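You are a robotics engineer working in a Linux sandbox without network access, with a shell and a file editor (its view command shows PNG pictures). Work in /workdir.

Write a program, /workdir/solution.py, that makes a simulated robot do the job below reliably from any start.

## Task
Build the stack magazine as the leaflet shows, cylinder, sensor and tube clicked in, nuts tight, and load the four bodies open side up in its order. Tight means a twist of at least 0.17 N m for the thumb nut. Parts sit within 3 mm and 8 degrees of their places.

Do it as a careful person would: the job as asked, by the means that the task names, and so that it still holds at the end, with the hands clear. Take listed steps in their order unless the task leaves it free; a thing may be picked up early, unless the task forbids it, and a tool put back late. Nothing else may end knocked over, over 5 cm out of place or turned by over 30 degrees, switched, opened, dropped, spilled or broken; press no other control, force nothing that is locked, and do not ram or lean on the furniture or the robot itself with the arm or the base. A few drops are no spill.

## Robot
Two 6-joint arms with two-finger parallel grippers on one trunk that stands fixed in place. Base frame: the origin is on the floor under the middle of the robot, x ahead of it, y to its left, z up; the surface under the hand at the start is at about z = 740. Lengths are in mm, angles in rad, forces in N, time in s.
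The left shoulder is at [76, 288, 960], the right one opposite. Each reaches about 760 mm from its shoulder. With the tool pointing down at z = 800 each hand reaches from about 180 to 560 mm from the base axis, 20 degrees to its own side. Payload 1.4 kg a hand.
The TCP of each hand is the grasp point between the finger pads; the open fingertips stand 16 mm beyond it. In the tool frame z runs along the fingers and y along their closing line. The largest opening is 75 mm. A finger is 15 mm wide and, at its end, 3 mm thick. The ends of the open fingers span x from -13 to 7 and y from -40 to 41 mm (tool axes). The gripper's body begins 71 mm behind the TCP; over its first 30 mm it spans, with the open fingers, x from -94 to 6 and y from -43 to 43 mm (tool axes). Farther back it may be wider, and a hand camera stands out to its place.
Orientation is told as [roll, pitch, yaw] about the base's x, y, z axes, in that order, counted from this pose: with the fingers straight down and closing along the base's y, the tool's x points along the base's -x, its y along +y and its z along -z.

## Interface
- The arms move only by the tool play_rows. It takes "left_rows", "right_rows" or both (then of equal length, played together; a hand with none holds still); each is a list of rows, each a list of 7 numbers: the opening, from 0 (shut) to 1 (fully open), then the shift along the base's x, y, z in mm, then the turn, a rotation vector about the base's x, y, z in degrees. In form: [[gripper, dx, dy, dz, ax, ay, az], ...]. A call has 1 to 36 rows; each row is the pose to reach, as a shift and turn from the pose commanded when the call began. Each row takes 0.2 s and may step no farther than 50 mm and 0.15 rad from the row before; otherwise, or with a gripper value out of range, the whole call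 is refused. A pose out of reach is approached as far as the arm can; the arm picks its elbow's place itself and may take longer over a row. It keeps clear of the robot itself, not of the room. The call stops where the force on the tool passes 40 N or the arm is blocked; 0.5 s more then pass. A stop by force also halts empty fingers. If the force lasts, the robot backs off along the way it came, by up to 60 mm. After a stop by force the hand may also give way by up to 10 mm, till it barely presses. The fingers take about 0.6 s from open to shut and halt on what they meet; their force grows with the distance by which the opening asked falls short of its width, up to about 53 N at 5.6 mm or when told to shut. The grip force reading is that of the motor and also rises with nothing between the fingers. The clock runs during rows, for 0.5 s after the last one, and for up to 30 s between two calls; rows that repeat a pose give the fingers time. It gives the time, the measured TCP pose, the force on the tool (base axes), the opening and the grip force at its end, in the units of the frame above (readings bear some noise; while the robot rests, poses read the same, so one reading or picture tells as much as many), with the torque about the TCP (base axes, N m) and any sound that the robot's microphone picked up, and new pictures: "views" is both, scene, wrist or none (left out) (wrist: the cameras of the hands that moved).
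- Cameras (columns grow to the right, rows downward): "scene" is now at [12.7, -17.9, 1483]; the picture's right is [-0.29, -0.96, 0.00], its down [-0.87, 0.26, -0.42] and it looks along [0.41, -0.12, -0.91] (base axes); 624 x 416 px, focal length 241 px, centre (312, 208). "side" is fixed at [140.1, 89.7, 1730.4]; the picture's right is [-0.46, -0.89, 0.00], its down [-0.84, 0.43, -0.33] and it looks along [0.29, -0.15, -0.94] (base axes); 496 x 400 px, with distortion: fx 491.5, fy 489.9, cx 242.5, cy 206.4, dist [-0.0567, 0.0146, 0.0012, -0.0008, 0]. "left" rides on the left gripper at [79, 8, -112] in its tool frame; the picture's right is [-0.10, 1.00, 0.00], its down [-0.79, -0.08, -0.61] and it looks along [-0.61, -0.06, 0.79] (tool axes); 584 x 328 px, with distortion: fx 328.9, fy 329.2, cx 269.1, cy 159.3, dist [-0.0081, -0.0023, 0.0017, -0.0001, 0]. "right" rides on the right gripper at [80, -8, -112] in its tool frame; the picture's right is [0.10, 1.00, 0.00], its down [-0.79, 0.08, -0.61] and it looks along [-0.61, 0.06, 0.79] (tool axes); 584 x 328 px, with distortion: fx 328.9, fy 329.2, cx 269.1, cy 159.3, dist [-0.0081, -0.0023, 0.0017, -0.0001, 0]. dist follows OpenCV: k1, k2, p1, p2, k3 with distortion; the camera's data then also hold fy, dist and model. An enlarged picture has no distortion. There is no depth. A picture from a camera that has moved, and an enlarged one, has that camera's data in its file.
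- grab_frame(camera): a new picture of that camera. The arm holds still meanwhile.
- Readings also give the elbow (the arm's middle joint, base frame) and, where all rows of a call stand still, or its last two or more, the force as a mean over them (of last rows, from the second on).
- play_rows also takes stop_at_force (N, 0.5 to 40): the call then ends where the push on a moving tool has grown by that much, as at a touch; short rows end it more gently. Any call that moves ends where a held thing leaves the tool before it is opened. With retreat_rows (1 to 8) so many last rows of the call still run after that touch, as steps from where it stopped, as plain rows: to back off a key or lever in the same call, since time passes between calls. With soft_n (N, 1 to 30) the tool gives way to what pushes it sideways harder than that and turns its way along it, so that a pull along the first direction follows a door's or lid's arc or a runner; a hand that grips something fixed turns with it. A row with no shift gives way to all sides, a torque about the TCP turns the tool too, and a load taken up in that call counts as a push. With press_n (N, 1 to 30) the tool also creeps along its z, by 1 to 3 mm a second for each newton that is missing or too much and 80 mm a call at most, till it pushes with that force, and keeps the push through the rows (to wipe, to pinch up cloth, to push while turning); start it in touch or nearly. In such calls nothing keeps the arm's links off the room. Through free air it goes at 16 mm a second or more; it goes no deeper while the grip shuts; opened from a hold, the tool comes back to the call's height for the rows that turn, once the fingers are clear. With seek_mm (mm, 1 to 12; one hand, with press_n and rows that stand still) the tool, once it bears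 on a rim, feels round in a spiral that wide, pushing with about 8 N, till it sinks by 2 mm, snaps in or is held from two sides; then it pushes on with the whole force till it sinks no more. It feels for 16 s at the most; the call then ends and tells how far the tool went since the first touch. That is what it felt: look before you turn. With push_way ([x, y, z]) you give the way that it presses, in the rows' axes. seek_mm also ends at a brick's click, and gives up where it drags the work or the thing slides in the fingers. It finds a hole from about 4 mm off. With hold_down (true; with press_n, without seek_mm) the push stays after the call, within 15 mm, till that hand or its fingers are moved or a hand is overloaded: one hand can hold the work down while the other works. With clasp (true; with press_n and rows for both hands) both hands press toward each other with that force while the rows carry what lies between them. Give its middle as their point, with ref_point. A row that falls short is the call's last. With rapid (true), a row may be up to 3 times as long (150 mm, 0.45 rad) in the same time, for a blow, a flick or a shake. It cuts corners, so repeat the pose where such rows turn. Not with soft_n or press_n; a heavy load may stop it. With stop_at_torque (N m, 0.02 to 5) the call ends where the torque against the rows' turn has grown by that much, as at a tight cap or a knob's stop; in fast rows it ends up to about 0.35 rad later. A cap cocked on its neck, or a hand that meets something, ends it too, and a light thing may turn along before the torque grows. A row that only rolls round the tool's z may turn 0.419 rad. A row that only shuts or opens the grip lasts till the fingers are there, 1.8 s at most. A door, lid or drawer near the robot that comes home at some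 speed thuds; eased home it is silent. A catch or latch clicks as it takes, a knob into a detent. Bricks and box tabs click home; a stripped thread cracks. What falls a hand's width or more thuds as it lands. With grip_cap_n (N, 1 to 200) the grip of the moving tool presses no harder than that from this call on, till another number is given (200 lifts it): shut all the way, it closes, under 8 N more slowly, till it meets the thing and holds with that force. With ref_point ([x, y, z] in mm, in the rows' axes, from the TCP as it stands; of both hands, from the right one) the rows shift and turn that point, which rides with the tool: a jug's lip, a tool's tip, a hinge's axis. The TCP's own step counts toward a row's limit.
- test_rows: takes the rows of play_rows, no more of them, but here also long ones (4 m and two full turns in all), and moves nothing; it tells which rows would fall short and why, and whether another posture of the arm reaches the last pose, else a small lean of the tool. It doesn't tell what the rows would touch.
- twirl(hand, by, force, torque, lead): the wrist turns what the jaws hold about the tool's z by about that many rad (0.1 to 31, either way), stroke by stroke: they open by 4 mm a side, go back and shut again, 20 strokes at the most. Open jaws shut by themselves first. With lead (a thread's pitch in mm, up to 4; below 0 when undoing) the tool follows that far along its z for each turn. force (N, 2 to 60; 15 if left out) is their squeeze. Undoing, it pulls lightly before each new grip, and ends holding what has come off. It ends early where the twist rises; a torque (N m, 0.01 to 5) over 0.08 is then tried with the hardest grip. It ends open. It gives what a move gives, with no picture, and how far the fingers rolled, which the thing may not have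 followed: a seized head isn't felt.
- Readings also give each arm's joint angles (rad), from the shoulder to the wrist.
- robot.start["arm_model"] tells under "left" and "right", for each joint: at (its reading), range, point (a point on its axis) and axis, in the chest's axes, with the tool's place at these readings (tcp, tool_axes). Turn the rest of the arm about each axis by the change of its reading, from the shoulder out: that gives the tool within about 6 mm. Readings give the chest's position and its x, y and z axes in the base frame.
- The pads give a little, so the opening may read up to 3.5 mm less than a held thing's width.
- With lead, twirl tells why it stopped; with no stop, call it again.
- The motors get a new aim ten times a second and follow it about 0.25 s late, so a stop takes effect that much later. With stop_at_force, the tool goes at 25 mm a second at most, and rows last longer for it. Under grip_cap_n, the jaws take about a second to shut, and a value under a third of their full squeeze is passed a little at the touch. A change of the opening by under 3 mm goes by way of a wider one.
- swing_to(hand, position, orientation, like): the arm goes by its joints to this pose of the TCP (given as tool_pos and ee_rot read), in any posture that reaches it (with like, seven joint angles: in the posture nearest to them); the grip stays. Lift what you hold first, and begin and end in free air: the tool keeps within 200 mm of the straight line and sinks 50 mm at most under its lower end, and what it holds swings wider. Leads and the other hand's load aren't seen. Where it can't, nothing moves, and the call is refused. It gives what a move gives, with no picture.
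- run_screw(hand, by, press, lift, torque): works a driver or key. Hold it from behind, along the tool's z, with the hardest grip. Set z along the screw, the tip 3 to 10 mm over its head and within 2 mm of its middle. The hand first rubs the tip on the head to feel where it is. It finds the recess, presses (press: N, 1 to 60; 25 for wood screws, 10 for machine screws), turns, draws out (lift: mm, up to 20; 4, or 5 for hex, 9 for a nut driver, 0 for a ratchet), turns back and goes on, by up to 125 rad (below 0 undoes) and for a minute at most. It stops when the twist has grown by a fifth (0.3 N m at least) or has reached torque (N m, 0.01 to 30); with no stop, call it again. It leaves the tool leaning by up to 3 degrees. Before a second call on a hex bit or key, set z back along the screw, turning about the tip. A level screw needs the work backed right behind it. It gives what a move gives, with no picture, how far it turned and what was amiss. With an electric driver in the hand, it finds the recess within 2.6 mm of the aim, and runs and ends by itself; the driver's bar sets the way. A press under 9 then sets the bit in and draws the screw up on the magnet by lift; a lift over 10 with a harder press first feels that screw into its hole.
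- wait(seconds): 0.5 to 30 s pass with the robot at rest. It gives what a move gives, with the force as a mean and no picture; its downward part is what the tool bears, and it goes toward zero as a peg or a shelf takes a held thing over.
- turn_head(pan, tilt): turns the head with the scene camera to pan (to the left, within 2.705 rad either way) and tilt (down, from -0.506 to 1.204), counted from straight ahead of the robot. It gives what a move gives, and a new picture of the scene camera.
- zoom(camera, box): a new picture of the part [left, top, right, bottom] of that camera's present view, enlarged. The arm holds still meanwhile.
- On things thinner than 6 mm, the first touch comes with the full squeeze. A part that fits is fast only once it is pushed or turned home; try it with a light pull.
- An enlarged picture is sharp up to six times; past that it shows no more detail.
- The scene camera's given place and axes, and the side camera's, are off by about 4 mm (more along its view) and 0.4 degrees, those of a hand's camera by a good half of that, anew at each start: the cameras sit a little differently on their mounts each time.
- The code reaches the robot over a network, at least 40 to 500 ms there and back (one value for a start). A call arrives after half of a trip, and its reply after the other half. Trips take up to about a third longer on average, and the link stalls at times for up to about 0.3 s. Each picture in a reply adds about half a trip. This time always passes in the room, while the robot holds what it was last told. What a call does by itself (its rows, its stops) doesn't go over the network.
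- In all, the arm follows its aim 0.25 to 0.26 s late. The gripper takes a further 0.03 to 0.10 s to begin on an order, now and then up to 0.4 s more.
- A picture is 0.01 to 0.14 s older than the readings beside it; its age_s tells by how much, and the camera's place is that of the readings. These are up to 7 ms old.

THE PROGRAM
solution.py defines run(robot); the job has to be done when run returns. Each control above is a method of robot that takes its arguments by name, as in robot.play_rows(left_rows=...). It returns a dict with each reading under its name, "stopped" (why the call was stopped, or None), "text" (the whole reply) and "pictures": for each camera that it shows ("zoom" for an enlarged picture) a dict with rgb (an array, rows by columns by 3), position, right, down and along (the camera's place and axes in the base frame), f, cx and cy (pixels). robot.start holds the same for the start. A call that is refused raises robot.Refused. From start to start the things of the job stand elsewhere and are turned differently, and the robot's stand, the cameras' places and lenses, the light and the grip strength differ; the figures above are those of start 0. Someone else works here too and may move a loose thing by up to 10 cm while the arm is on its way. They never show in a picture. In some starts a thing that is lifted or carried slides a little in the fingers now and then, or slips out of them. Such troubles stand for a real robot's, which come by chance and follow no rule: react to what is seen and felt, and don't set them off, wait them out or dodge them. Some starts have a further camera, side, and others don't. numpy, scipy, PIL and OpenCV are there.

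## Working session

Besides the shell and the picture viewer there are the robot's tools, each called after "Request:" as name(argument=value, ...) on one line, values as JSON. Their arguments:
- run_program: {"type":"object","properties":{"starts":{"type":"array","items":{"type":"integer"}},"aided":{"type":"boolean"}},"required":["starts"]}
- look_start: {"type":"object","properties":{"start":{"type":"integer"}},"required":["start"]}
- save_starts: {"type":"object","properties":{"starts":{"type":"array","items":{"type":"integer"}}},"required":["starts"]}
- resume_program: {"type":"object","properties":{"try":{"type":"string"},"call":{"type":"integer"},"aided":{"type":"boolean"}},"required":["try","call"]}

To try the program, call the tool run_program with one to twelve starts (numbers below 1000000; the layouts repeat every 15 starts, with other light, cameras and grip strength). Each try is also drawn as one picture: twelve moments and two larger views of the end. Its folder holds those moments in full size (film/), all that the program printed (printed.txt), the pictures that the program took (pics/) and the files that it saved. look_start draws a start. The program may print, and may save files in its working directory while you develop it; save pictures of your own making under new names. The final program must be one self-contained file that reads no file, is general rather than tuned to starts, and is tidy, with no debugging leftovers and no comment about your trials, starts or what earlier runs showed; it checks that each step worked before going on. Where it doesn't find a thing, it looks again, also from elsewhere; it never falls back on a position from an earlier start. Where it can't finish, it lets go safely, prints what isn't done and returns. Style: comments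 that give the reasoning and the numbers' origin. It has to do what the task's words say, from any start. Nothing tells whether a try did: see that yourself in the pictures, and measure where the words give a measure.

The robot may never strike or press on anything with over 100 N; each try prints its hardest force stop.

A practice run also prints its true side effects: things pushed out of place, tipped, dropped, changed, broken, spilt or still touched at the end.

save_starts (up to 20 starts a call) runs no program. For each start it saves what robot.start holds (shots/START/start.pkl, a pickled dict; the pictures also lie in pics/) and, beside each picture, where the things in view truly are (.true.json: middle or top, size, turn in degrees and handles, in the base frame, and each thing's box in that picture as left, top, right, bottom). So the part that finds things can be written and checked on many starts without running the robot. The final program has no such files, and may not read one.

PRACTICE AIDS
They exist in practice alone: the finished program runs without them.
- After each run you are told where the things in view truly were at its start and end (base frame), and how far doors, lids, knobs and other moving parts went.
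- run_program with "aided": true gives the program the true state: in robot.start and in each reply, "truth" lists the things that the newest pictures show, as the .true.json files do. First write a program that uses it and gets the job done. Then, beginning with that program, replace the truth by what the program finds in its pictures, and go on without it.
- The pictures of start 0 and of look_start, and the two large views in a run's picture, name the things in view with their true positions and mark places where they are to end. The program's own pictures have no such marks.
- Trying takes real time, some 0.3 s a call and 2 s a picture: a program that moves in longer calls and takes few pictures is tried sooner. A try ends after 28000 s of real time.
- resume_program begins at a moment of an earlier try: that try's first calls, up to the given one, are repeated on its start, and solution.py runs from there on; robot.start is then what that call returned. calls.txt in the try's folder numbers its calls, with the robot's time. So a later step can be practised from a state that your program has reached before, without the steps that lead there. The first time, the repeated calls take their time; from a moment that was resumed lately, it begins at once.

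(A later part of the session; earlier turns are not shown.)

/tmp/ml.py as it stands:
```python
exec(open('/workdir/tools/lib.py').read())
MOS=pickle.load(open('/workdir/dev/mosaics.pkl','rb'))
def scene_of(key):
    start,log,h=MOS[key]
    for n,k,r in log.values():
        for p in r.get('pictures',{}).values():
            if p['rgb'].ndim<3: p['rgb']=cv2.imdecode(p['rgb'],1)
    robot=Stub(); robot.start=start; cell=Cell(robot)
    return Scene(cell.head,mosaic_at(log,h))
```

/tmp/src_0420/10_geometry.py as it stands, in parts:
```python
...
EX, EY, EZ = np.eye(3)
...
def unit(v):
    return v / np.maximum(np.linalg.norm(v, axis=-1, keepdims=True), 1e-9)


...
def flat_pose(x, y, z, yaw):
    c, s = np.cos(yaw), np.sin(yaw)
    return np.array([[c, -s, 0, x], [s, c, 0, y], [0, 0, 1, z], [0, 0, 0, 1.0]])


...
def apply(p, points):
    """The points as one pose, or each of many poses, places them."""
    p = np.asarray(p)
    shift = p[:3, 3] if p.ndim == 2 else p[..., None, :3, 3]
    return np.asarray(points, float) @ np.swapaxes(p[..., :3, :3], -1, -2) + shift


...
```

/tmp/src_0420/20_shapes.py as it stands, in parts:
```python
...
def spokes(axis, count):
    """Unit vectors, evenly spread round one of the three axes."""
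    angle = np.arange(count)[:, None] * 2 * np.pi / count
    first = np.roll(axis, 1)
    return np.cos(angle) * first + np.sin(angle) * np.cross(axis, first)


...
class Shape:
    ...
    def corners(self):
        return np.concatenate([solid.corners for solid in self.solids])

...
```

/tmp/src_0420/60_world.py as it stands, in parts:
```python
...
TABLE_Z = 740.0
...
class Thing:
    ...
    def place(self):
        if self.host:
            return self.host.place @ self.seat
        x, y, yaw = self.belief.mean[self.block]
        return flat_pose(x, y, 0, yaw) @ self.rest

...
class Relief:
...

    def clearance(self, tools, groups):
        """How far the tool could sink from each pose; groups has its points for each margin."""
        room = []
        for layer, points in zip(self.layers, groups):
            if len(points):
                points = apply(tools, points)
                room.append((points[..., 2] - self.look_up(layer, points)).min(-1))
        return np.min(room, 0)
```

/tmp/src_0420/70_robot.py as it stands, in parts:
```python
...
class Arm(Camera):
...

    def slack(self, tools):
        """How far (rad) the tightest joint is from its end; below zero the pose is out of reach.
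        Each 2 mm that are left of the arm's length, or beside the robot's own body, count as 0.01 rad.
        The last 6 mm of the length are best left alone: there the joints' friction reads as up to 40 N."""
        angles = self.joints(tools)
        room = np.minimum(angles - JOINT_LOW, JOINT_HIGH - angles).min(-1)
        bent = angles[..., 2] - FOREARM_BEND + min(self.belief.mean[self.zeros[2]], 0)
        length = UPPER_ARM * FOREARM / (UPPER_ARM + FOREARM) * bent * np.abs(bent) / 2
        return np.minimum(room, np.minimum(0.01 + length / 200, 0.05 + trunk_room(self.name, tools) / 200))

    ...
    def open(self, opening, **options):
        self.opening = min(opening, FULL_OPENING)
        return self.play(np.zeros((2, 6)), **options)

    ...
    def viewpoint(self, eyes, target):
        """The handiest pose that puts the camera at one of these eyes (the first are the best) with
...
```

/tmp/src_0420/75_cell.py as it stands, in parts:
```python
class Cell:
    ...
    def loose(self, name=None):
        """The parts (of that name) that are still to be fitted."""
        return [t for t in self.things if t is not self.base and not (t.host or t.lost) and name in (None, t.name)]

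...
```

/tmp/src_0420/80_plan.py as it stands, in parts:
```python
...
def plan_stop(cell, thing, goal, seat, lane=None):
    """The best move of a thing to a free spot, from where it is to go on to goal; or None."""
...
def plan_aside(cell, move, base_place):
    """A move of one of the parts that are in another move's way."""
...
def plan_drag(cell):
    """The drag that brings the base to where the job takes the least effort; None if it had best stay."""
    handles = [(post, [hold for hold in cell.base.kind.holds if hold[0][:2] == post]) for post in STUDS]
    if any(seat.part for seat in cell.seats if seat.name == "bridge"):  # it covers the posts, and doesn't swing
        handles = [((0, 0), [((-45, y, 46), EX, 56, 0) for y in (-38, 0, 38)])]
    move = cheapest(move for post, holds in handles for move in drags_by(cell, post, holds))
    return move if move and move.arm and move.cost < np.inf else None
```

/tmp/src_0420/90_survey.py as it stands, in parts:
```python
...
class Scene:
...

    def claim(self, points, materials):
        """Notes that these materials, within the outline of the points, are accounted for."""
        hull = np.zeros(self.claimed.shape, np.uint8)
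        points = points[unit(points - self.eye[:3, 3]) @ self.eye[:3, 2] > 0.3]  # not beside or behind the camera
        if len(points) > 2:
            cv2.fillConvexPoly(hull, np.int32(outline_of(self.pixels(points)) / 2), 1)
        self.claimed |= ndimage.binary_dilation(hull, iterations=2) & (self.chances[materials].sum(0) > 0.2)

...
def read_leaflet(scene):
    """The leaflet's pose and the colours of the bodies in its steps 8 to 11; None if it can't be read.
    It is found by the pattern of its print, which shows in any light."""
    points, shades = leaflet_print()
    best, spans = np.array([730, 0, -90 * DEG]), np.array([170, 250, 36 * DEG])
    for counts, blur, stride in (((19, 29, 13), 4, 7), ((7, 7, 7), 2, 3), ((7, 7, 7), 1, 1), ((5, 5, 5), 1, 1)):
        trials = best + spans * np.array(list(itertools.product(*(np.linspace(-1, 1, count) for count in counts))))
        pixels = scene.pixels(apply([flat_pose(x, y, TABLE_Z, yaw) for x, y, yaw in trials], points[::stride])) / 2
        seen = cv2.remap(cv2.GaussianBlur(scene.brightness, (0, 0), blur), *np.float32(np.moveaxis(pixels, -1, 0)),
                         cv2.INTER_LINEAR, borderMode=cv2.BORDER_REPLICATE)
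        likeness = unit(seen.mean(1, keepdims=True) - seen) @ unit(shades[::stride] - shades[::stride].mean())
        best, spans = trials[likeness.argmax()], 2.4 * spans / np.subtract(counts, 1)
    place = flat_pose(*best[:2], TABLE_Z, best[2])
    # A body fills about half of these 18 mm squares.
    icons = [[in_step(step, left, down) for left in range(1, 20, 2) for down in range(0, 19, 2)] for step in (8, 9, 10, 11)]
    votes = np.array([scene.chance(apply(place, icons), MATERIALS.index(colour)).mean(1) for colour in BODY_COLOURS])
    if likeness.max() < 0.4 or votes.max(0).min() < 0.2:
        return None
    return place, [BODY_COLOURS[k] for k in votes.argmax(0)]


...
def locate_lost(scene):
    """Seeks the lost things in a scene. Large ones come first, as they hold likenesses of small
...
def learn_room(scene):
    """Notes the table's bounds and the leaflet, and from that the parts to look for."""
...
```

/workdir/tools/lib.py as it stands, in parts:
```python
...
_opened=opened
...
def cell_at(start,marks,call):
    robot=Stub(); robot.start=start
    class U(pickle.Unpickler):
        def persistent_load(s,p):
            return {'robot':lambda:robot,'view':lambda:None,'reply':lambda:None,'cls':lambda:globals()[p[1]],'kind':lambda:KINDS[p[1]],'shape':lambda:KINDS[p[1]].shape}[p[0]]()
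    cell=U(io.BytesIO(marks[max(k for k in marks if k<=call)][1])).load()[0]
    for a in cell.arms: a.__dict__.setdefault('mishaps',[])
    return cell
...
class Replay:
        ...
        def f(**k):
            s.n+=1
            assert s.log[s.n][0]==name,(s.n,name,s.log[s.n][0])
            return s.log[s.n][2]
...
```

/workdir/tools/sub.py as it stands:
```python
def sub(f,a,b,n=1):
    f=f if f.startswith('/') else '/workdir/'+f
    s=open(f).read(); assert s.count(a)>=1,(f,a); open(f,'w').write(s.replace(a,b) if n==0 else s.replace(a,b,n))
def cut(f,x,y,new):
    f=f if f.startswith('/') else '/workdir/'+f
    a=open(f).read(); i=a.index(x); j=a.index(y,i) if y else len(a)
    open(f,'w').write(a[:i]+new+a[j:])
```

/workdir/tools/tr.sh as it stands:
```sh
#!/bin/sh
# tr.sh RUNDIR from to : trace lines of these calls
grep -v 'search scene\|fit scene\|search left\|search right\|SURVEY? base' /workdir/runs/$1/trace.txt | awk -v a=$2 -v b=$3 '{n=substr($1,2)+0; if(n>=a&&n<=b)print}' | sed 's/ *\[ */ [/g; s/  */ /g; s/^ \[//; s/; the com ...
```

```bash
cd /workdir; export OMP_NUM_THREADS=1; free -m; cat /sys/fs/cgroup/memory.max /sys/fs/cgroup/memory.events /sys/fs/cgroup/memory.peak 2>/dev/null; dmesg 2>/dev/null | tail -5; ls -la --time-style=full-iso runs/054_start102/pics | tail -4; ls -ld --time-style=full-iso runs/054_*; cat dev/shim.py; sed -n 60,100p dev/trace.py; sed -n 70,85p src/30_parts.py
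```

```text
               total        used        free      shared  buff/cache   available
Mem:            3987         375        3344          13         512        3612
Swap:              0           0           0
-rw-r--r-- 1 agent agent    195 1970-01-01 00:00:00.000000000 +0000 036_zoom.json
-rw-r--r-- 1 agent agent 213627 1970-01-01 00:00:00.000000000 +0000 036_zoom.png
-rw-r--r-- 1 agent agent    274 1970-01-01 00:00:00.000000000 +0000 040_left.json
-rw-r--r-- 1 agent agent 217009 1970-01-01 00:00:00.000000000 +0000 040_left.png
drwxr-xr-x 4 agent agent 4096 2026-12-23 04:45:00.096222898 +0000 runs/054_start100
drwxr-xr-x 4 agent agent 4096 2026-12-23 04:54:44.816196639 +0000 runs/054_start101
drwxr-xr-x 4 agent agent 4096 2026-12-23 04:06:52.252325643 +0000 runs/054_start102
drwxr-xr-x 4 agent agent 4096 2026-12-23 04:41:06.628233383 +0000 runs/054_start103
drwxr-xr-x 4 agent agent 4096 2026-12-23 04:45:21.332221944 +0000 runs/054_start104
drwxr-xr-x 4 agent agent 4096 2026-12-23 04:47:51.296215210 +0000 runs/054_start84
drwxr-xr-x 4 agent agent 4096 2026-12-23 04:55:46.456193871 +0000 runs/054_start94
drwxr-xr-x 4 agent agent 4096 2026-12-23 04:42:01.288230928 +0000 runs/054_start95
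drwxr-xr-x 4 agent agent 4096 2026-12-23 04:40:09.020235970 +0000 runs/054_start96
drwxr-xr-x 4 agent agent 4096 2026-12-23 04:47:58.544214884 +0000 runs/054_start97
drwxr-xr-x 4 agent agent 4096 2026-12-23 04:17:25.380297209 +0000 runs/054_start98
drwxr-xr-x 4 agent agent 4096 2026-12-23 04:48:12.292214267 +0000 runs/054_start99


# ======================= development shim (not part of the final program) =======================
import pickle, time, traceback, io, base64, zlib
np.set_printoptions(suppress=True, precision=2, linewidth=200)
NAMES={'magazine base':'base','pusher block':'pusher','tube bridge':'bridge','feed cylinder':'cylinder','light sensor':'sensor','thumb nut':'nut','stack tube':'tube','wide-bore cylinder body':'body'}
RESUME=None; STOP_AFTER=None; LOG=[]; CELL=[]
def say(*a): LOG.append(f'[{CELL[0].robot.n} {CELL[0].robot.t:.0f}s] '+' '.join(map(str,a)))
def _pack(r):
    r=dict(r); r['pictures']={k:{**p,'rgb':cv2.imencode('.jpg',np.ascontiguousarray(p['rgb']),[cv2.IMWRITE_JPEG_QUALITY,97,cv2.IMWRITE_JPEG_SAMPLING_FACTOR,cv2.IMWRITE_JPEG_SAMPLING_FACTOR_444])[1]} for k,p in r.get('pictures',{}).items()}; return r
class Shim:
    def __init__(s,robot):
        s.r=robot; s.start=robot.start; s.Refused=robot.Refused; s.log=[]; s.truth=robot.start.get('truth'); s.t=0; s.n=RESUME[0] if RESUME else 0; s.marks={}
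    def __getattr__(s,name):
        def f(**k):
            try: r=getattr(s.r,name)(**k)
            except s.Refused as e: say("!!!!! REFUSED",e,"<"," ".join(f.name for f in traceback.extract_stack()[-7:-1])); raise
            s.n+=1
            s.log.append((name,k,_pack(r))); s.t=r.get('t',s.t)
            if r.get('truth'): s.truth=r['truth']
            for key in r:
                if 'out of reach' in key: say('   ~',key[:5],r[key][:150])
            if r.get('heard') or (r.get('stopped') and 'stop_at_torque' not in k): say('   ~',r.get('heard') or '',r.get('stopped') or '')
            return r
        return f
    def save(s):
        pickle.dump((s.start,s.log,s.marks),open("log.pkl","wb")); open('trace.txt','w').write('\n'.join(LOG)+'\n')
def true_of(cell,thing,place=None):
    place=thing.place if place is None else place
    c=[t for t in cell.robot.truth or [] if NAMES.get(t['name'])==thing.name.split()[-1]]
    return min(c,key=lambda t:norm(np.subtract(t['centre'],place[:3,3]))) if c else None
def fmt(p): return f'{p[:3,3].round(1)} yaw {yaw_of(p)/DEG:.1f} tilt {tilt_of(p)/DEG:.1f}'
def tfmt(t): return f"TRUE {t['centre'][:2]} z{t['foot_top_z']} yaw {t['yaw']} tilt {t['tilt']}" if t else ''
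def stepf(p): s=pose_step(p); return f'{s[:3].round(1)} {(s[3:]/DEG).round(1)}'
class _P(pickle.Pickler):
    def persistent_id(s,o):
        if isinstance(o,Shim): return ('robot',)
        if isinstance(o,View): return ('view',)
        if isinstance(o,dict) and 'pictures' in o: return ('reply',)
        if isinstance(o,type) and globals().get(o.__name__) is o: return ('cls',o.__name__)
        if isinstance(o,(Kind,Shape)):
            for n,k in KINDS.items():
                if o is k: return ('kind',n)
                if o is k.shape: return ('shape',n)
def _loads(b,robot):
    class U(pickle.Unpickler):
        def persistent_load(s,p):
            return {'robot':lambda:robot,'view':lambda:None,'reply':lambda:None,'cls':lambda:globals()[p[1]],'kind':lambda:KINDS[p[1]],'shape':lambda:KINDS[p[1]].shape}[p[0]]()
    return U(io.BytesIO(b)).load()
def checkpoint(cell,tag,obj=None):
    f=io.BytesIO(); _P(f).dump((cell,obj)); cell.robot.marks[cell.robot.n]=(tag,f.getvalue())
def restore(robot):
    n,b=RESUME; cell,obj=_loads(zlib.decompress(base64.b64decode(b)),robot)
    for a in cell.arms: a.take(robot.start)
    for c in cell.arms+[cell.head]: c.frame()
    return cell,obj
    if RESUME and not hasattr(survey,'once'): survey.once=1; return
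    _survey(cell,*a,**k)
    for t in cell.things:
        q=true_of(cell,t)
        if not t.host and (t.lost or q and (norm(np.subtract(q['centre'][:2],t.corners.mean(0)[:2]))>22 or abs(q['tilt']-tilt_of(t.place)/DEG)>10)): say('  SURVEY?',t.name,'LOST'*t.lost,fmt(t.place),tfmt(q))
    if STOP_AFTER=='survey':
        find_window(cell,cell.loose('sensor')[0])
        for t in cell.things: say('  =',t.name,'LOST'*t.lost,fmt(t.place),tfmt(true_of(cell,t)))
        raise Enough
_run=run
def run(robot):
    robot=Shim(robot)
    try: _run(robot)
    except Enough: pass
    except Exception: print(traceback.format_exc()[-900:]); LOG.append(traceback.format_exc())
    robot.save(); print('calls',robot.n,'t',robot.t)
    s.box((-6.9, 6.9), (-8.3, -7.7), (16, 30), "red")
    return s


def bridge_shape():
    s = Shape(2.5)
    x, y, cut = 27.65, 69.4, 6.4
    s.prism([(x, y - cut), (x - cut, y), (cut - x, y), (-x, y - cut),
             (-x, cut - y), (cut - x, -y), (x - cut, -y), (x, cut - y)], 0.2, 13.9, "black")
    s.bore((0, 0, 5), 8.9, 24.33, "black")
    s.bore((0, 0, 0.2), 4.9, 21.23, "black")
    for way in (-1, 1):
        s.bore((0, 58 * way, 0.2), 13.7, 3.6, "black")
    return s
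```

View /workdir/runs/054_start102/film.png

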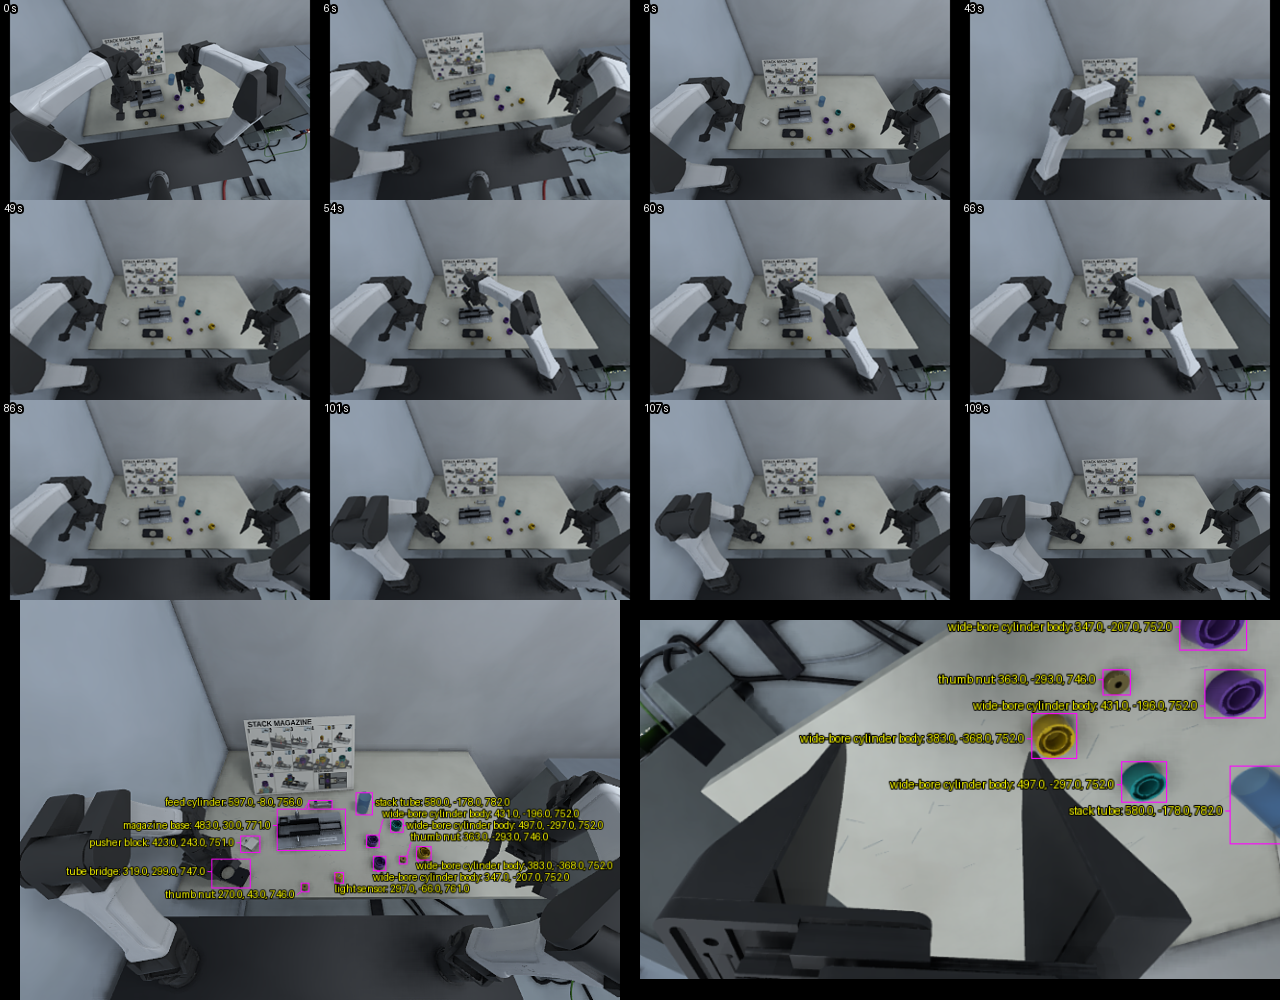

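```bash
cd /workdir; export OMP_NUM_THREADS=1; cat > /tmp/mem.py <<'E'
exec(open('/workdir/tools/lib.py').read())
import tracemalloc,time,resource
start,log,marks=_opened('054_start98')
del log
def meas(name,f):
    tracemalloc.start(); t=time.time(); r=f(); print(name,round(time.time()-t,1),'s peak MB',tracemalloc.get_traced_memory()[1]>>20); tracemalloc.stop(); return r
cell=cell_at(start,marks,19)
m=meas('drag',lambda:plan_drag(cell))
meas('aside',lambda:plan_aside(cell,m,m.goal))
cell=cell_at(start,marks,47)
for seat in cell.seats:
    t=cell.loose(seat.name)[0]
    meas('stop '+seat.name,lambda:plan_stop(cell,t,cell.base.place@seat.pose,seat))
    if seat.name=='purple body': break
mid=t.corners.mean(0)
meas('view',lambda:cell.arms[0].viewpoint(np.concatenate([mid + r * spokes(EZ, 16) + 190 * EZ for r in (90, 160,200)]),mid))
print(resource.getrusage(0).ru_maxrss>>10)
E
python3 /tmp/mem.py; cat > /tmp/mem2.py <<'E'
exec(open('/tmp/ml.py').read())
import tracemalloc,time,resource
def meas(name,f):
    tracemalloc.start(); t=time.time(); r=f(); print(name,round(time.time()-t,1),'s peak MB',tracemalloc.get_traced_memory()[1]>>20); tracemalloc.stop(); return r
scene=meas('scene',lambda:scene_of('052_start84:3')); cell=scene.camera.cell
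meas('room',lambda:learn_room(scene))
for t in cell.things: t.lost=True; t.suspect=False
meas('locate',lambda:locate_lost(scene))
E
python3 /tmp/mem2.py; python3 -c "
import resource,numpy,scipy.ndimage,cv2
from scipy.spatial.transform import Rotation
print(resource.getrusage(0).ru_maxrss>>10)"; sed -n 1,120p src/10_geometry.py | grep -n "def apply" -A8
```

```text
drag 13.2 s peak MB 163
aside 2.2 s peak MB 173
stop pusher 4.3 s peak MB 800
stop cylinder 15.1 s peak MB 1463
stop sensor 5.1 s peak MB 700
stop bridge 1.8 s peak MB 233
stop nut 3.8 s peak MB 578
stop nut 3.7 s peak MB 578
stop tube 2.2 s peak MB 207
stop purple body 3.2 s peak MB 471
scene 1.2 s peak MB 254
room 1.5 s peak MB 467
locate 32.4 s peak MB 133
78
56:def apply(p, points):
57-    """The points as one pose, or each of many poses, places them."""
58-    p = np.asarray(p)
59-    shift = p[:3, 3] if p.ndim == 2 else p[..., None, :3, 3]
60-    return np.asarray(points, float) @ np.swapaxes(p[..., :3, :3], -1, -2) + shift
61-
62-
63-def shifted(p, shift):
64-    return pose(p[:3, 3] + shift, p[:3, :3])Traceback (most recent call last):
  File "/tmp/mem.py", line 16, in <module>
    meas('view',lambda:cell.arms[0].viewpoint(np.concatenate([mid + r * spokes(EZ, 16) + 190 * EZ for r in (90, 160,200)]),mid))
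    ~~~~^^^^^^^^^^^^^^^^^^^^^^^^^^^^^^^^^^^^^^^^^^^^^^^^^^^^^^^^^^^^^^^^^^^^^^^^^^^^^^^^^^^^^^^^^^^^^^^^^^^^^^^^^^^^^^^^^^^^^^^^
  File "/tmp/mem.py", line 6, in meas
    tracemalloc.start(); t=time.time(); r=f(); print(name,round(time.time()-t,1),'s peak MB',tracemalloc.get_traced_memory()[1]>>20); tracemalloc.stop(); return r
                                          ~^^
  File "/tmp/mem.py", line 16, in <lambda>
    meas('view',lambda:cell.arms[0].viewpoint(np.concatenate([mid + r * spokes(EZ, 16) + 190 * EZ for r in (90, 160,200)]),mid))
                       ~~~~~~~~~~~~~~~~~~~~~~^^^^^^^^^^^^^^^^^^^^^^^^^^^^^^^^^^^^^^^^^^^^^^^^^^^^^^^^^^^^^^^^^^^^^^^^^^^^^^^^^^
  File "solution_all", line 1327, in viewpoint
AttributeError: 'NoneType' object has no attribute 'project'
```

```bash
cd /workdir; export OMP_NUM_THREADS=1; cat > /tmp/e.py <<'E'
exec(open('/workdir/tools/sub.py').read())
sub('src/10_geometry.py','''def shifted(p, shift):''','''def in_batches(method):
    """Lets a method that rates each of many poses take them a thousand at a time, which spares memory."""
    @functools.wraps(method)
    def batched(self, poses, *more):
        flat = np.reshape(poses, (-1, 4, 4))
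        rates = [method(self, flat[k:k + 1000], *more) for k in range(0, max(len(flat), 1), 1000)]
        return np.concatenate(rates).reshape(np.shape(poses)[:-2])
    return batched


def shifted(p, shift):''')
sub('src/60_world.py','    def clearance(self, tools, groups):','    @in_batches\n    def clearance(self, tools, groups):')
sub('src/70_robot.py','    def slack(self, tools):','    @in_batches\n    def slack(self, tools):')
sub('src/90_survey.py','''    def claim(self, points, materials):''','''    @in_batches
    def likeness(self, places, points, shades, brightness):
        """How well these shades of the points match the darkness seen at them, from -1 to 1."""
        pixels = np.float32(np.moveaxis(self.pixels(apply(places, points)) / 2, -1, 0))
        seen = cv2.remap(brightness, *pixels, cv2.INTER_LINEAR, borderMode=cv2.BORDER_REPLICATE)
        return unit(seen.mean(1, keepdims=True) - seen) @ unit(shades - shades.mean())

    def claim(self, points, materials):''')
cut('src/90_survey.py','''        pixels = scene.pixels(apply([flat_pose(x, y, TABLE_Z, yaw) for x, y, yaw in trials]''','''        best, spans = trials[likeness''','''        likeness = scene.likeness([flat_pose(x, y, TABLE_Z, yaw) for x, y, yaw in trials], points[::stride],
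                                  shades[::stride], cv2.GaussianBlur(scene.brightness, (0, 0), blur))
''')
E
python3 /tmp/e.py; sed -n '/^def read_leaflet/,/^def easel/p' src/90_survey.py; sed -i 's/^meas(.view.*$/cell.arms[0].view=View(start["pictures"]["left"]); &/' /tmp/mem.py; python3 /tmp/mem.py; python3 /tmp/mem2.py
```

```text
def read_leaflet(scene):
    """The leaflet's pose and the colours of the bodies in its steps 8 to 11; None if it can't be read.
    It is found by the pattern of its print, which shows in any light."""
    points, shades = leaflet_print()
    best, spans = np.array([730, 0, -90 * DEG]), np.array([170, 250, 36 * DEG])
    for counts, blur, stride in (((19, 29, 13), 4, 7), ((7, 7, 7), 2, 3), ((7, 7, 7), 1, 1), ((5, 5, 5), 1, 1)):
        trials = best + spans * np.array(list(itertools.product(*(np.linspace(-1, 1, count) for count in counts))))
        likeness = scene.likeness([flat_pose(x, y, TABLE_Z, yaw) for x, y, yaw in trials], points[::stride],
                                  shades[::stride], cv2.GaussianBlur(scene.brightness, (0, 0), blur))
        best, spans = trials[likeness.argmax()], 2.4 * spans / np.subtract(counts, 1)
    place = flat_pose(*best[:2], TABLE_Z, best[2])
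    # A body fills about half of these 18 mm squares.
    icons = [[in_step(step, left, down) for left in range(1, 20, 2) for down in range(0, 19, 2)] for step in (8, 9, 10, 11)]
    votes = np.array([scene.chance(apply(place, icons), MATERIALS.index(colour)).mean(1) for colour in BODY_COLOURS])
    if likeness.max() < 0.4 or votes.max(0).min() < 0.2:
        return None
    return place, [BODY_COLOURS[k] for k in votes.argmax(0)]


def easel_shape():
drag 20.3 s peak MB 58
aside 3.0 s peak MB 50
stop pusher 7.7 s peak MB 190
stop cylinder 24.5 s peak MB 339
stop sensor 8.5 s peak MB 168
stop bridge 3.0 s peak MB 63
stop nut 5.7 s peak MB 140
stop nut 5.6 s peak MB 140
stop tube 4.4 s peak MB 59
stop purple body 5.7 s peak MB 117
view 0.3 s peak MB 24
439
scene 1.2 s peak MB 254
room 1.1 s peak MB 159
locate 37.8 s peak MB 133
```

```bash
cd /workdir; for s in 84 94 95 100 101; do echo "== $s"; grep -B3 "TROUBLE" runs/054_start$s/trace.txt | grep -v "search\|fit scene" | sed 's/ *\[ */ [/g; s/  */ /g' | cut -c1-170; done; tools/tr.sh 054_start94 95 190 150 | grep -v "eased"
```

```text
== 84
 [30 109s] -- aside pusher:l lean 10/10 w33 cost 5.4 from [482. 139.] to [398. -60.] -100
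 [31 117s] fit left pusher sup 0.04 innov [-1.6 -0.6 -0.1] [-0. -0. 0.1]
 [31 117s] fit left pusher sup 0.04 innov [-0.2 8.7 1.7] [0. 0. -1.6]
 [31 117s] !!!!! TROUBLE the pusher isn't where it was expected < bring_base relocate new take sight
--
 [438 1360s] ~ left row 5 (row 5: the arm can't take that pose from this posture; short by 5.0 mm and 0.0 rad)
 [438 1360s] fit left teal body sup 0.09 innov [-2.5 -1.1 -0.1] [-0. 0. 0.1]
 [438 1360s] fit left teal body sup 0.20 innov [-14.3 -5. 0.6] [0. -0. 0.3]
 [438 1360s] !!!!! TROUBLE the teal body isn't where it was expected < work fill new take sight
== 94
 [189 568s] at [0.9 0.2 0.9] [0.4 -0.3 0.3] F [-1.1, 0.8, 28.3]
 [190 571s] eased [-3.5, 3.3, 4.4]
 [191 572s] at [0.8 0.2 1.5] [0.4 -0.6 0.3] F [-0.5, 0.7, -1.3]
 [192 575s] !!!!! TROUBLE the cylinder doesn't go in < run run work fill insert
--
 [253 744s] ===== bridge:l lean 15/15 w56 cost 0.7 from [440. 388.] to [438. 105.] 106
 [257 756s] took bridge in 4 w 55.9 gf 53.4
 [258 758s] ~ stopped in row 8 (left hand): the held thing left the tool; the commanded pose is now the measured one
 [258 758s] !!!!! TROUBLE the bridge has slipped out of the fingers < insert travel follow play_poses play
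== 95
 [48 178s] ===== pusher:l lean 0/0 w33 cost 0.3 from [349. 270.] to [430. 2.] -49
 [49 195s] fit left pusher sup 0.01 innov [0.1 -0.1 0. ] [-0. -0. 0.]
 [49 195s] fit left pusher sup 0.02 innov [-3.5 -0.5 0.2] [-0. 0. 0.2]
 [49 195s] !!!!! TROUBLE the pusher isn't where it was expected < work fill new take sight
--
 [89 318s] -- stop cylinder:l lean 35/35 w22 cost 7.7 from [606. 261.] to [294. -240.] 120
 [94 342s] took cylinder in 5 w 21.2 gf 50.7
 [95 345s] ~ stopped in row 10 (left hand): the held thing left the tool; the commanded pose is now the measured one
 [95 345s] !!!!! TROUBLE the cylinder has slipped out of the fingers < put travel follow play_poses play
--
 [130 446s] ~ snap 
 [131 448s] eased [-4.8, 3.1, 5.4]
 [133 451s] ~ stopped in row 5 (left hand): the held thing left the tool; the commanded pose is now the measured one
 [133 451s] !!!!! TROUBLE the left arm was held up (stopped in row 5 (left hand): the held thing left the tool; the commanded pose is now the measured one) < work fill le
== 100
 [319 1156s] ===== purple body:r lean 15/15 w40 cost 0.8 from [471. -154.] to [411. 50.] 1
 [321 1167s] fit right purple body sup 0.01 innov [0.3 0.6 0.4] [0. -0. 0.]
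 [321 1167s] fit right purple body sup 0.01 innov [0.7 5.9 1.5] [0.1 -0.1 0. ]
 [321 1167s] !!!!! TROUBLE the purple body isn't where it was expected < work fill new take sight
== 101
 [19 66s] -- aside bridge:l lean 0/0 w56 cost 3.9 from [402. 170.] to [380. 360.] 120
 [21 81s] fit left bridge sup 0.03 innov [-5.4 0.8 -0.5] [0.1 0.3 -0.1]
 [21 81s] fit left bridge sup 0.08 innov [13.9 -16.4 6.8] [-0.5 -0.1 2.9]
 [21 81s] !!!!! TROUBLE the bridge isn't where it was expected < bring_base relocate new take sight
--
 [140 456s] -- stop nut:r lean 0/0 w22 cost 4.1 from [457. -258.] to [330. -30.] -0
 [142 473s] fit right nut sup 0.00 innov [-2.1 -0.5 -0.4] [-0. 0.1 3. ]
 [142 473s] fit right nut sup 0.00 innov [-2.1 -0.8 0.1] [-0. 0. 2.]
 [142 473s] !!!!! TROUBLE the nut isn't where it was expected < fill relocate new take sight
--
 [157 500s] -- stop nut:r lean 0/0 w22 cost 4.5 from [456. -264.] to [330. -30.] -40
 [159 520s] fit right nut sup 0.00 innov [1.6 3.5 1.8] [0.1 -0.2 -0.6]
 [159 520s] fit right nut sup 0.00 innov [17.8 16.2 3.7] [0.3 -0.3 -16.6]
 [159 520s] !!!!! TROUBLE the nut isn't where it was expected < fill relocate new take sight
--
 [175 548s] inspect nut [612.9 -105.7 740. ] yaw -10.3 tilt 0.0 
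 [175 548s] -- drag base:l lean 0/0 w56 cost 7.8 from [436. 133.] to [428. 73.] 33 base [435.5 133.2 740. ] yaw 33.0 tilt 0.0 
 [180 572s] took base in 5 w 55.8 gf 50.2
 [181 575s] !!!!! TROUBLE the left arm was held up (short of its goal) < work bring_base drag follow play_poses
--
 [196 630s] took base in 4 w 55.3 gf 49.8
 [200 636s] -- drag base:l lean 0/0 w56 cost 8.7 from [430. 100.] to [422. 115.] 36 base [430.4 99.7 740. ] yaw 35.8 tilt 0.0 
 [204 657s] took base in 4 w 55.6 gf 49.5
 [205 659s] !!!!! TROUBLE the left arm was held up (short of its goal) < work bring_base drag follow play_poses
 [208 664s] -- drag base:l lean 0/0 w56 cost 8.7 from [430. 100.] to [422. 115.] 36 base [430.3 100. 740. ] yaw 35.7 tilt 0.0 
 [213 690s] took base in 5 w 55.9 gf 50.0
 [214 692s] !!!!! TROUBLE the left arm was held up (short of its goal) < work bring_base drag follow play_poses
 [217 696s] -- drag base:l lean 0/0 w56 cost 8.7 from [431. 101.] to [423. 116.] 36 base [430.6 100.7 740. ] yaw 35.7 tilt 0.0 
 [221 718s] took base in 4 w 55.7 gf 49.3
 [222 720s] !!!!! TROUBLE the left arm was held up (short of its goal) < work bring_base drag follow play_poses
 [225 724s] -- drag base:l lean 0/0 w56 cost 7.4 from [430. 101.] to [422. 71.] 36 base [430.2 101.3 740. ] yaw 35.9 tilt 0.0 
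 [229 746s] took base in 4 w 55.5 gf 49.9
 [230 748s] !!!!! TROUBLE the left arm was held up (short of its goal) < work bring_base drag follow play_poses
--
 [251 826s] ===== nut:r lean 0/0 w22 cost 0.8 from [460. -260.] to [371. 42.] 60
 [252 841s] fit right nut sup 0.00 innov [-3.8 0.4 -0.1] [-0. 0.1 -0. ]
 [252 841s] fit right nut sup 0.00 innov [-3.6 0.3 0. ] [-0. 0. -0.]
 [252 841s] !!!!! TROUBLE the nut isn't where it was expected < work fill new take sight
--
 [267 870s] ===== nut:r lean 0/0 w22 cost 1.5 from [456. -261.] to [372. 44.] 40
 [269 887s] fit right nut sup 0.00 innov [3.1 3.3 2.1] [0. -0.2 -0.1]
 [269 887s] fit right nut sup 0.00 innov [2.5 4.2 1.1] [0. -0. -0.]
 [269 887s] !!!!! TROUBLE the nut isn't where it was expected < work fill new take sight
95 294s] seated [0. -0.2 1.2] [-0.1 -0.5 -0. ] 0.99 
95 294s] ===== cylinder:l lean 10/10 w22 cost 0.9 from [539. 300.] to [468. -1.] -74
99 309s] took cylinder in 4 w 21.5 gf 53.3
101 313s] held cylinder d0 sup 0.83 [-1. -0. -0.8] [-0.1 0.1 -0.2] w 21.5
103 322s] lined in 2 [-0.2 0.2 0.8] [-0. 0. 0.3]
105 327s] at [0.7 0.5 0.7] [-0.1 0.2 -0.1] F [1.0, -2.0, 8.1]
106 330s] at [0.7 0.5 0.7] [-0.1 0.2 -0.1] F [-0.9, -0.4, 13.6]
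107 334s] at [0.8 0.5 0.7] [0.2 -0.1 -0.1] F [0.1, 0.0, 21.2]
108 337s] fit left base sup 0.75 innov [-3.4 -1.8 -6.4] [-0.5 0.4 0.1]
108 337s] at [0.8 0.5 0.5] [0.1 0.2 -0.1] F [-3.4, 2.5, 28.7]
110 342s] at [1.1 0.5 2.9] [0. -0.2 -0.1] F [-3.0, 1.2, -0.2]
112 344s] held cylinder d0 sup 0.90 [-1. -0.1 -0.8] [0.1 0.1 -0.2] w 21.5
116 361s] lined in 4 [0.1 -0.3 0.6] [0.1 0.1 0. ]
118 366s] at [0.8 0.3 0.8] [0.1 0. 0.1] F [-1.4, 1.9, 7.4]
119 369s] at [0.8 0.3 0.8] [0.2 -0. 0.1] F [3.5, -1.8, 12.5]
120 373s] at [0.8 0.3 0.7] [0.2 0. 0.1] F [-3.0, 2.3, 20.1]
121 376s] fit left base sup 0.77 innov [-3.3 -2.3 -6.3] [-0.5 0.4 0. ]
121 376s] at [0.8 0.3 0.6] [0.2 0.2 0.1] F [-2.7, 1.4, 28.6]
123 380s] at [0.6 0.2 1. ] [0.2 -0.1 0.1] F [0.7, -1.4, 0.0]
125 383s] held cylinder d0 sup 0.90 [-1. -0.1 -0.8] [0.1 0.2 -0.2] w 21.5
128 396s] lined in 3 [-0.5 -0.3 -0.2] [-0.1 0.1 -0. ]
130 400s] at [1. 0.1 0.9] [0.2 -0.2 0. ] F [2.1, -1.4, 7.9]
131 404s] at [1. 0.1 0.9] [0.2 -0.2 0. ] F [2.6, -1.4, 14.6]
132 407s] at [1. 0.2 0.8] [0.2 -0.2 0.1] F [0.4, 0.5, 21.1]
133 410s] fit left base sup 0.76 innov [-2.6 -2. -6. ] [-0.5 0.4 -0. ]
133 410s] at [1. 0.2 0.6] [0.1 0. 0.1] F [-3.2, 1.7, 29.9]
135 415s] at [1.2 0.4 1.8] [0.1 -0.3 0.1] F [-3.0, 2.4, -0.6]
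137 417s] held cylinder d0 sup 0.90 [-1.1 -0.1 -0.8] [0.1 0.2 -0.2] w 21.5
140 430s] lined in 3 [0.5 -0.6 0.9] [0.1 0.1 -0. ]
142 435s] at [0.7 0.2 1. ] [0.3 -0.1 -0. ] F [-2.0, 1.0, 5.7]
143 438s] at [0.8 0.2 0.9] [0.4 -0.2 -0.1] F [1.3, -0.6, 13.8]
144 442s] at [0.8 0.2 0.8] [0.4 -0.1 -0. ] F [-0.7, 0.0, 20.4]
145 445s] fit left base sup 0.77 innov [-3.5 -1.9 -6.2] [-0.4 0.4 -0. ]
145 445s] at [0.7 0.3 0.6] [0.3 0.1 0. ] F [-3.2, 1.8, 30.3]
147 449s] at [0.6 0.2 1.9] [0.2 -0.1 0. ] F [2.2, -1.2, 0.1]
149 452s] held cylinder d0 sup 0.90 [-1. -0.1 -0.7] [0.1 0.2 -0.1] w 21.5
151 460s] lined in 2 [0. 0.8 0.4] [-0.1 -0. 0. ]
153 465s] at [0.7 0.3 0.8] [-0.2 -0.1 -0. ] F [-2.5, 0.9, 7.3]
154 469s] at [0.8 0.3 0.8] [-0.1 -0.2 -0. ] F [-2.5, 1.1, 12.7]
155 472s] at [0.8 0.4 0.7] [-0.1 -0.1 -0. ] F [-1.5, 0.9, 21.0]
156 475s] fit left base sup 0.76 innov [-3.2 -2.5 -6.5] [-0.4 0.4 0. ]
156 475s] at [0.8 0.4 0.6] [-0. 0. -0.] F [-1.1, 0.2, 29.4]
158 480s] at [0.8 0.4 1.4] [-0. -0.2 -0. ] F [-3.4, 1.6, -0.5]
160 482s] held cylinder d0 sup 0.90 [-1. -0.1 -0.8] [0.1 0.2 -0.1] w 21.5
163 495s] lined in 3 [0.3 -0.7 1. ] [0.1 0.1 0. ]
165 500s] at [1.1 -0.5 0.9] [0.3 0.1 0. ] F [-2.4, 1.7, 5.7]
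166 503s] at [1.2 -0.5 0.9] [0.4 -0.1 0. ] F [1.5, -1.3, 13.4]
167 507s] at [1.2 -0.5 0.9] [0.4 -0.2 0.1] F [1.0, -0.6, 21.2]
168 510s] fit left base sup 0.74 innov [-3.1 -1.2 -6.3] [-0.4 0.3 0.1]
168 510s] at [1.2 -0.5 0.8] [0.3 -0.1 0.2] F [-4.2, 1.4, 29.6]
170 515s] at [1.2 -0.2 2. ] [0.2 -0.2 0.1] F [-2.6, 0.5, -0.8]
172 517s] held cylinder d0 sup 0.90 [-1. -0.1 -0.8] [0.1 0.3 -0.2] w 21.5
174 526s] lined in 2 [-0.1 0.7 -0.6] [-0.1 0.1 -0. ]
176 531s] at [1.3 0.4 0.7] [-0.2 0.3 0. ] F [1.9, -1.7, 7.3]
177 534s] at [1.3 0.4 0.7] [-0.1 0.2 0. ] F [3.1, -2.8, 12.2]
178 537s] at [1.3 0.4 0.7] [-0.1 0.2 0. ] F [0.6, -0.2, 21.7]
179 541s] fit left base sup 0.74 innov [-2.9 -1.9 -6.3] [-0.4 0.3 0. ]
179 541s] at [1.4 0.4 0.4] [-0.2 0.5 0.1] F [-2.0, 2.7, 29.3]
181 545s] at [1.6 0.4 3. ] [-0.2 0.1 0. ] F [-5.1, 3.9, 1.4]
183 547s] held cylinder d0 sup 0.89 [-1. -0.1 -0.8] [0.1 0.2 -0.1] w 21.5
184 552s] lined in 1 [-0.1 -0.4 3.9] [0.1 0.1 -0.1]
186 558s] at [0.9 0.2 1.2] [0.4 -0.6 0.2] F [-0.7, -0.1, 7.7]
187 562s] at [0.9 0.2 1.2] [0.4 -0.6 0.2] F [2.3, -2.6, 13.6]
188 565s] at [0.9 0.2 1.2] [0.6 -0.7 0.2] F [1.3, -1.2, 21.6]
189 568s] fit left base sup 0.77 innov [-3.3 -2. -5.9] [-0.4 0.3 0. ]
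189 568s] at [0.9 0.2 0.9] [0.4 -0.3 0.3] F [-1.1, 0.8, 28.3]
```

```bash
cd /workdir; tools/tr.sh 054_start94 66 95 150 | grep -v "eased"; tools/tr.sh 054_start94 192 275 170| grep -v "eased"; grep -c snap runs/05[24]_start*/trace.txt | paste -sd' '; for r in runs/05[24]_start*; do grep -h "pushed to" $r/trace.txt | sed 's/  */ /g' | cut -d']' -f2,3,4| tr '\n' ' '; grep -A12 "===== cylinder" $r/trace.txt | grep "snap\| at \|seated" | head -3 | sed 's/  */ /g' | cut -d']' -f2,3 | tr '\n' ' '; echo ${r#runs/}; done 2>/dev/null | cut -c1-220
```

```text
69 224s] -- drag None base [450.3 60.8 740. ] yaw -74.3 tilt 0.0 
69 224s] -- stop pusher:l lean 45/45 w33 cost 9.0 from [721. 282.] to [563. 180.] -120
73 244s] took pusher in 4 w 31.7 gf 53.3
75 247s] held pusher d0 sup 0.97 [0.5 0. 0.1] [-0.2 0.1 0.3] w 31.7
78 252s] put [564.2 180.2 740. ] yaw -120.3 tilt 0.0 
78 252s] ===== pusher:l lean 15/15 w33 cost 1.1 from [564. 180.] to [451. 59.] -74
83 267s] took pusher in 5 w 31.9 gf 52.8
85 271s] held pusher d0 sup 1.00 [0.4 0.1 -0.4] [0.2 0.1 0. ] w 31.9
86 275s] lined in 1 [0.7 0.2 -1.3] [-0.1 0. 0.1]
88 281s] at [0.2 0.1 -0. ] [0.2 -0.2 0.1] F [-1.1, 1.3, 7.2]
93 291s] pushed to [3.6 0.9 13.5] [0.2 0.7 0.1] [1.7, -0.2, 3.9]
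95 294s] seated [0. -0.2 1.2] [-0.1 -0.5 -0. ] 0.99 
95 294s] ===== cylinder:l lean 10/10 w22 cost 0.9 from [539. 300.] to [468. -1.] -74
192 575s] !!!!! TROUBLE the cylinder doesn't go in < run run work fill insert
193 577s] set aside cylinder
210 614s] fit left cylinder sup 0.28 innov [-1. -1.2 0.5] [-0.1 -0.4 -0. ]
210 614s] fit left cylinder sup 0.44 innov [0.4 0.8 0.1] [-0.1 0.4 0. ]
210 614s] inspect cylinder [562.3 120.6 740. ] yaw -80.1 tilt 0.0 
210 614s] -- drag None base [450.2 62.8 740. ] yaw -73.2 tilt 0.0 
210 614s] ===== cylinder:l lean 25/25 w22 cost 2.2 from [562. 121.] to [469. 1.] -73
215 637s] took cylinder in 5 w 21.1 gf 53.0
217 640s] held cylinder d0 sup 0.89 [-0.1 -0. -0.1] [-0.2 -0.2 -0.1] w 21.1
219 649s] lined in 2 [0.6 0.2 0.6] [0.2 0. -0.1]
221 654s] at [1.3 0.5 -0.5] [0.3 -0.1 0.1] F [-5.5, 4.3, 9.0]
222 657s] at [1.4 0.4 -0.7] [0.2 -0.2 0.1] F [-1.2, 0.8, 13.4]
223 660s] at [1.6 0.3 -0.8] [0. -0.3 0.2] F [-4.6, 3.5, 19.7]
224 663s] fit left base sup 0.90 innov [-1.4 -1.9 -5.8] [-0.3 0. -0.1]
224 663s] at [1.9 0.3 -1. ] [-0. -0.3 0.2] F [-4.5, 5.1, 30.6]
226 666s] at [1. 0.3 0.1] [0. -0.4 0.3] F [2.5, -0.5, -0.7]
228 670s] seated [0.5 0.4 0.6] [0.1 0.1 0.2] 0.79 
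229 674s] window [0.2 -0.5 0. ] [0. 0. -0.]
229 674s] -- stop sensor:l lean 40/40 w24 cost 7.0 from [682. 150.] to [563. 300.] 160
233 689s] took sensor in 4 w 23.3 gf 52.9
235 693s] held sensor d0 sup 0.96 [-0.1 -0.1 -0.5] [0.1 0. -0.1] w 23.3
238 699s] put [563.4 300.1 740. ] yaw 160.5 tilt 0.0 
238 699s] ===== sensor:l lean 0/0 w24 cost 0.4 from [563. 300.] to [467. 169.] -74
244 720s] took sensor in 6 w 23.2 gf 52.8
246 726s] held sensor d0 sup 0.88 [-0.1 -0. -1. ] [0. -0.7 0. ] w 23.2
248 734s] lined in 2 [0.4 -0.1 -0.4] [-0. 0. 0.4]
250 739s] ~ snap 
253 744s] seated [-0.1 -0.3 0.5] [0.5 -0.4 0.2] 0.89 
253 744s] ===== bridge:l lean 15/15 w56 cost 0.7 from [440. 388.] to [438. 105.] 106
257 756s] took bridge in 4 w 55.9 gf 53.4
258 758s] ~ stopped in row 8 (left hand): the held thing left the tool
258 758s] !!!!! TROUBLE the bridge has slipped out of the fingers < insert travel follow play_poses play
272 778s] fit left bridge sup 1.00 innov [-1.1 -4.1 0.9] [0.1 0. 0.4]
272 778s] inspect bridge [438.7 383.8 740. ] yaw 99.6 tilt 0.0 
272 778s] -- drag None base [452.7 62.4 740. ] yaw -73.4 tilt 0.0 
272 778s] ===== bridge:l lean 10/10 w56 cost 1.4 from [439. 384.] to [440. 106.] 107
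275 788s] took bridge in 3 w 55.9 gf 52.7
runs/052_start82/trace.txt:3 runs/052_start83/trace.txt:6 runs/052_start84/trace.txt:0 runs/052_start85/trace.txt:3 runs/052_start86/trace.txt:3 runs/052_start87/trace.txt:3 runs/052_start88/trace.txt:3 runs/052_start89/trace.txt:5 runs/052_start90/trace.txt:4 runs/052_start91/trace.txt:3 runs/052_start92/trace.txt:2 runs/052_start93/trace.txt:3 runs/054_start100/trace.txt:3 runs/054_start101/trace.txt:3 runs/054_start103/trace.txt:3 runs/054_start104/trace.txt:4 runs/054_start84/trace.txt:3 runs/054_start94/trace.txt:2 runs/054_start95/trace.txt:3 runs/054_start96/trace.txt:3 runs/054_start97/trace.txt:4 runs/054_start98/trace.txt:2 runs/054_start99/trace.txt:4
 pushed to [ 4.3 1.8 12.2] [ 0.4 0.3 -0.3] [-2.0, 0.8, 3.0  ~ snap   seated [-0.6 0.1 0.4] [-0.2 0.5 -0.3 052_start82
 pushed to [ 4.3 0.1 12.1] [0.1 0.5 0.1] [0.3, -0.1, 4.1  at [1.2 0.1 0.5] [ 0.2 -0.3 -0.1  at [1.2 0.1 0.5] [ 0.2 -0.3 -0.1  at [1.2 0.1 0.5] [ 0.1 -0.4 -0.1 052_start83
052_start84
 pushed to [ 5.2 0.8 12.6] [0.1 0.4 0.2] [2.2, -2.5, 7.8  ~ snap   seated [0.7 0. 0.6] [ 0.1 -0.1 0.4 052_start85
 pushed to [ 3.8 -0.3 11.7] [0.2 0.1 0.1] [-2.4, -1.1, 3.3  ~ snap   seated [-0.1 -0. 0.4] [-0. 0.6 0.2 052_start86
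 pushed to [ 3.5 -0.1 12.7] [ 0.1 0.5 -0.2] [-3.0, 2.6, 3.3  at [ 0.4 -0.1 0.8] [ 0. -0.2 -0.1  at [ 0.5 -0.1 0.8] [-0.1 -0.3 -0.   at [ 0.5 -0.1 0.8] [-0.1 -0.5 -0.  052_start87
 pushed to [ 3.8 0.7 12.1] [-0.1 0.4 0.1] [0.8, -1.0, 4.1  ~ snap   seated [-0. 0.1 -0.4] [-0.1 0.1 0.  052_start88
 pushed to [ 4.9 0.2 11.9] [-0.1 0.1 0.2] [2.3, -2.9, 3.8  ~ snap   seated [-0.3 0. -0.1] [-0.1 0. 0.   ~ snap  052_start89
 pushed to [ 3.5 0.2 13.1] [-0.3 0.8 -0.1] [1.3, -1.0, 5.4  ~ snap   seated [-0.3 -0.1 0. ] [-0.2 -0.1 -0.  052_start90
 pushed to [ 4.8 -0.8 11.7] [-0. 0.5 0. ] [0.9, -2.3, 3.1  ~ snap   seated [-0.1 -0. -0.4] [ 0.1 -0.1 0.1 052_start91
 pushed to [ 2.5 -1.5 11.7] [-0.5 0.9 -0. ] [-3.2, 3.0, 3.1  ~ snap   seated [-0.1 0. 0. ] [ 0.1 -0.1 -0.   ~ snap  052_start92
 pushed to [ 3.6 0.6 12.6] [0.2 0.5 0.1] [-3.4, 2.3, 3.1  ~ snap   seated [-1. 0.1 0.3] [-0.1 0.6 0.  052_start93
 pushed to [ 4.9 0.8 12.6] [-0.1 0.1 0.1] [1.2, -0.8, 3.8  ~ snap   seated [-0.1 -0. 0.1] [-0.1 0.2 0.2 054_start100
 pushed to [ 4.5 1.4 11.5] [ 0.2 -0.1 -0.1] [-2.1, 1.2, 4.2  ~ snap   seated [-0.7 0.1 0.5] [ 0.1 0.5 -0.1 054_start101
054_start102
 pushed to [ 3.7 -0.5 12.6] [0. 0.4 0.1] [-1.8, 0.6, 0.7  ~ snap   seated [-0.1 -0.1 -0.2] [-0. 0. 0. 054_start103
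 pushed to [ 4.3 -0.3 12.8] [-0.2 0.5 0.3] [0.0, -1.3, 1.2  ~ snap   seated [-0.1 0.1 -0.2] [ 0. 0.1 -0.2  ~ snap  054_start104
 pushed to [ 4.7 -0.1 11.9] [ 0.1 0.2 -0.1] [-2.3, 2.8, 2.2  ~ snap   seated [-0.8 0.1 0.3] [-0.1 0.5 -0.2 054_start84
 pushed to [ 3.6 0.9 13.5] [0.2 0.7 0.1] [1.7, -0.2, 3.9  at [0.7 0.5 0.7] [-0.1 0.2 -0.1  at [0.7 0.5 0.7] [-0.1 0.2 -0.1  at [0.8 0.5 0.7] [ 0.2 -0.1 -0.1 054_start94
 pushed to [ 4.4 0.8 11.5] [0.4 0.4 0. ] [1.2, -0.7, 7.0  ~ snap   seated [-0.3 0.2 0. ] [0.3 0.1 0.  054_start95
 pushed to [ 4.8 -0.3 12.8] [-0.5 0.1 -0.1] [-3.7, 3.4, 4.4  ~ snap   seated [-0.3 0.1 -0.2] [-0.1 0.2 -0.2 054_start96
 pushed to [ 3.7 1.4 12.7] [0.2 0.8 0. ] [-2.3, 2.7, 2.6  ~ snap   seated [-0.5 -0. 0.3] [-0.1 0.4 -0.1 054_start97
 pushed to [ 3.9 -0.1 12.4] [ 0.2 0.1 -0.2] [-2.8, 2.4, 2.8  ~ snap   seated [-0.7 0. 0.5] [-0.3 0.8 0.   ~ snap  054_start98
 pushed to [ 4.6 0.4 12.2] [0.4 0.5 0.1] [1.3, -1.1, 3.7  at [ 2.2 -0.6 4.2] [ 0.2 -0.8 0.2  at [ 1.5 -0.3 4.9] [ 0.3 -0.6 0.2  ~ snap  054_start99
```

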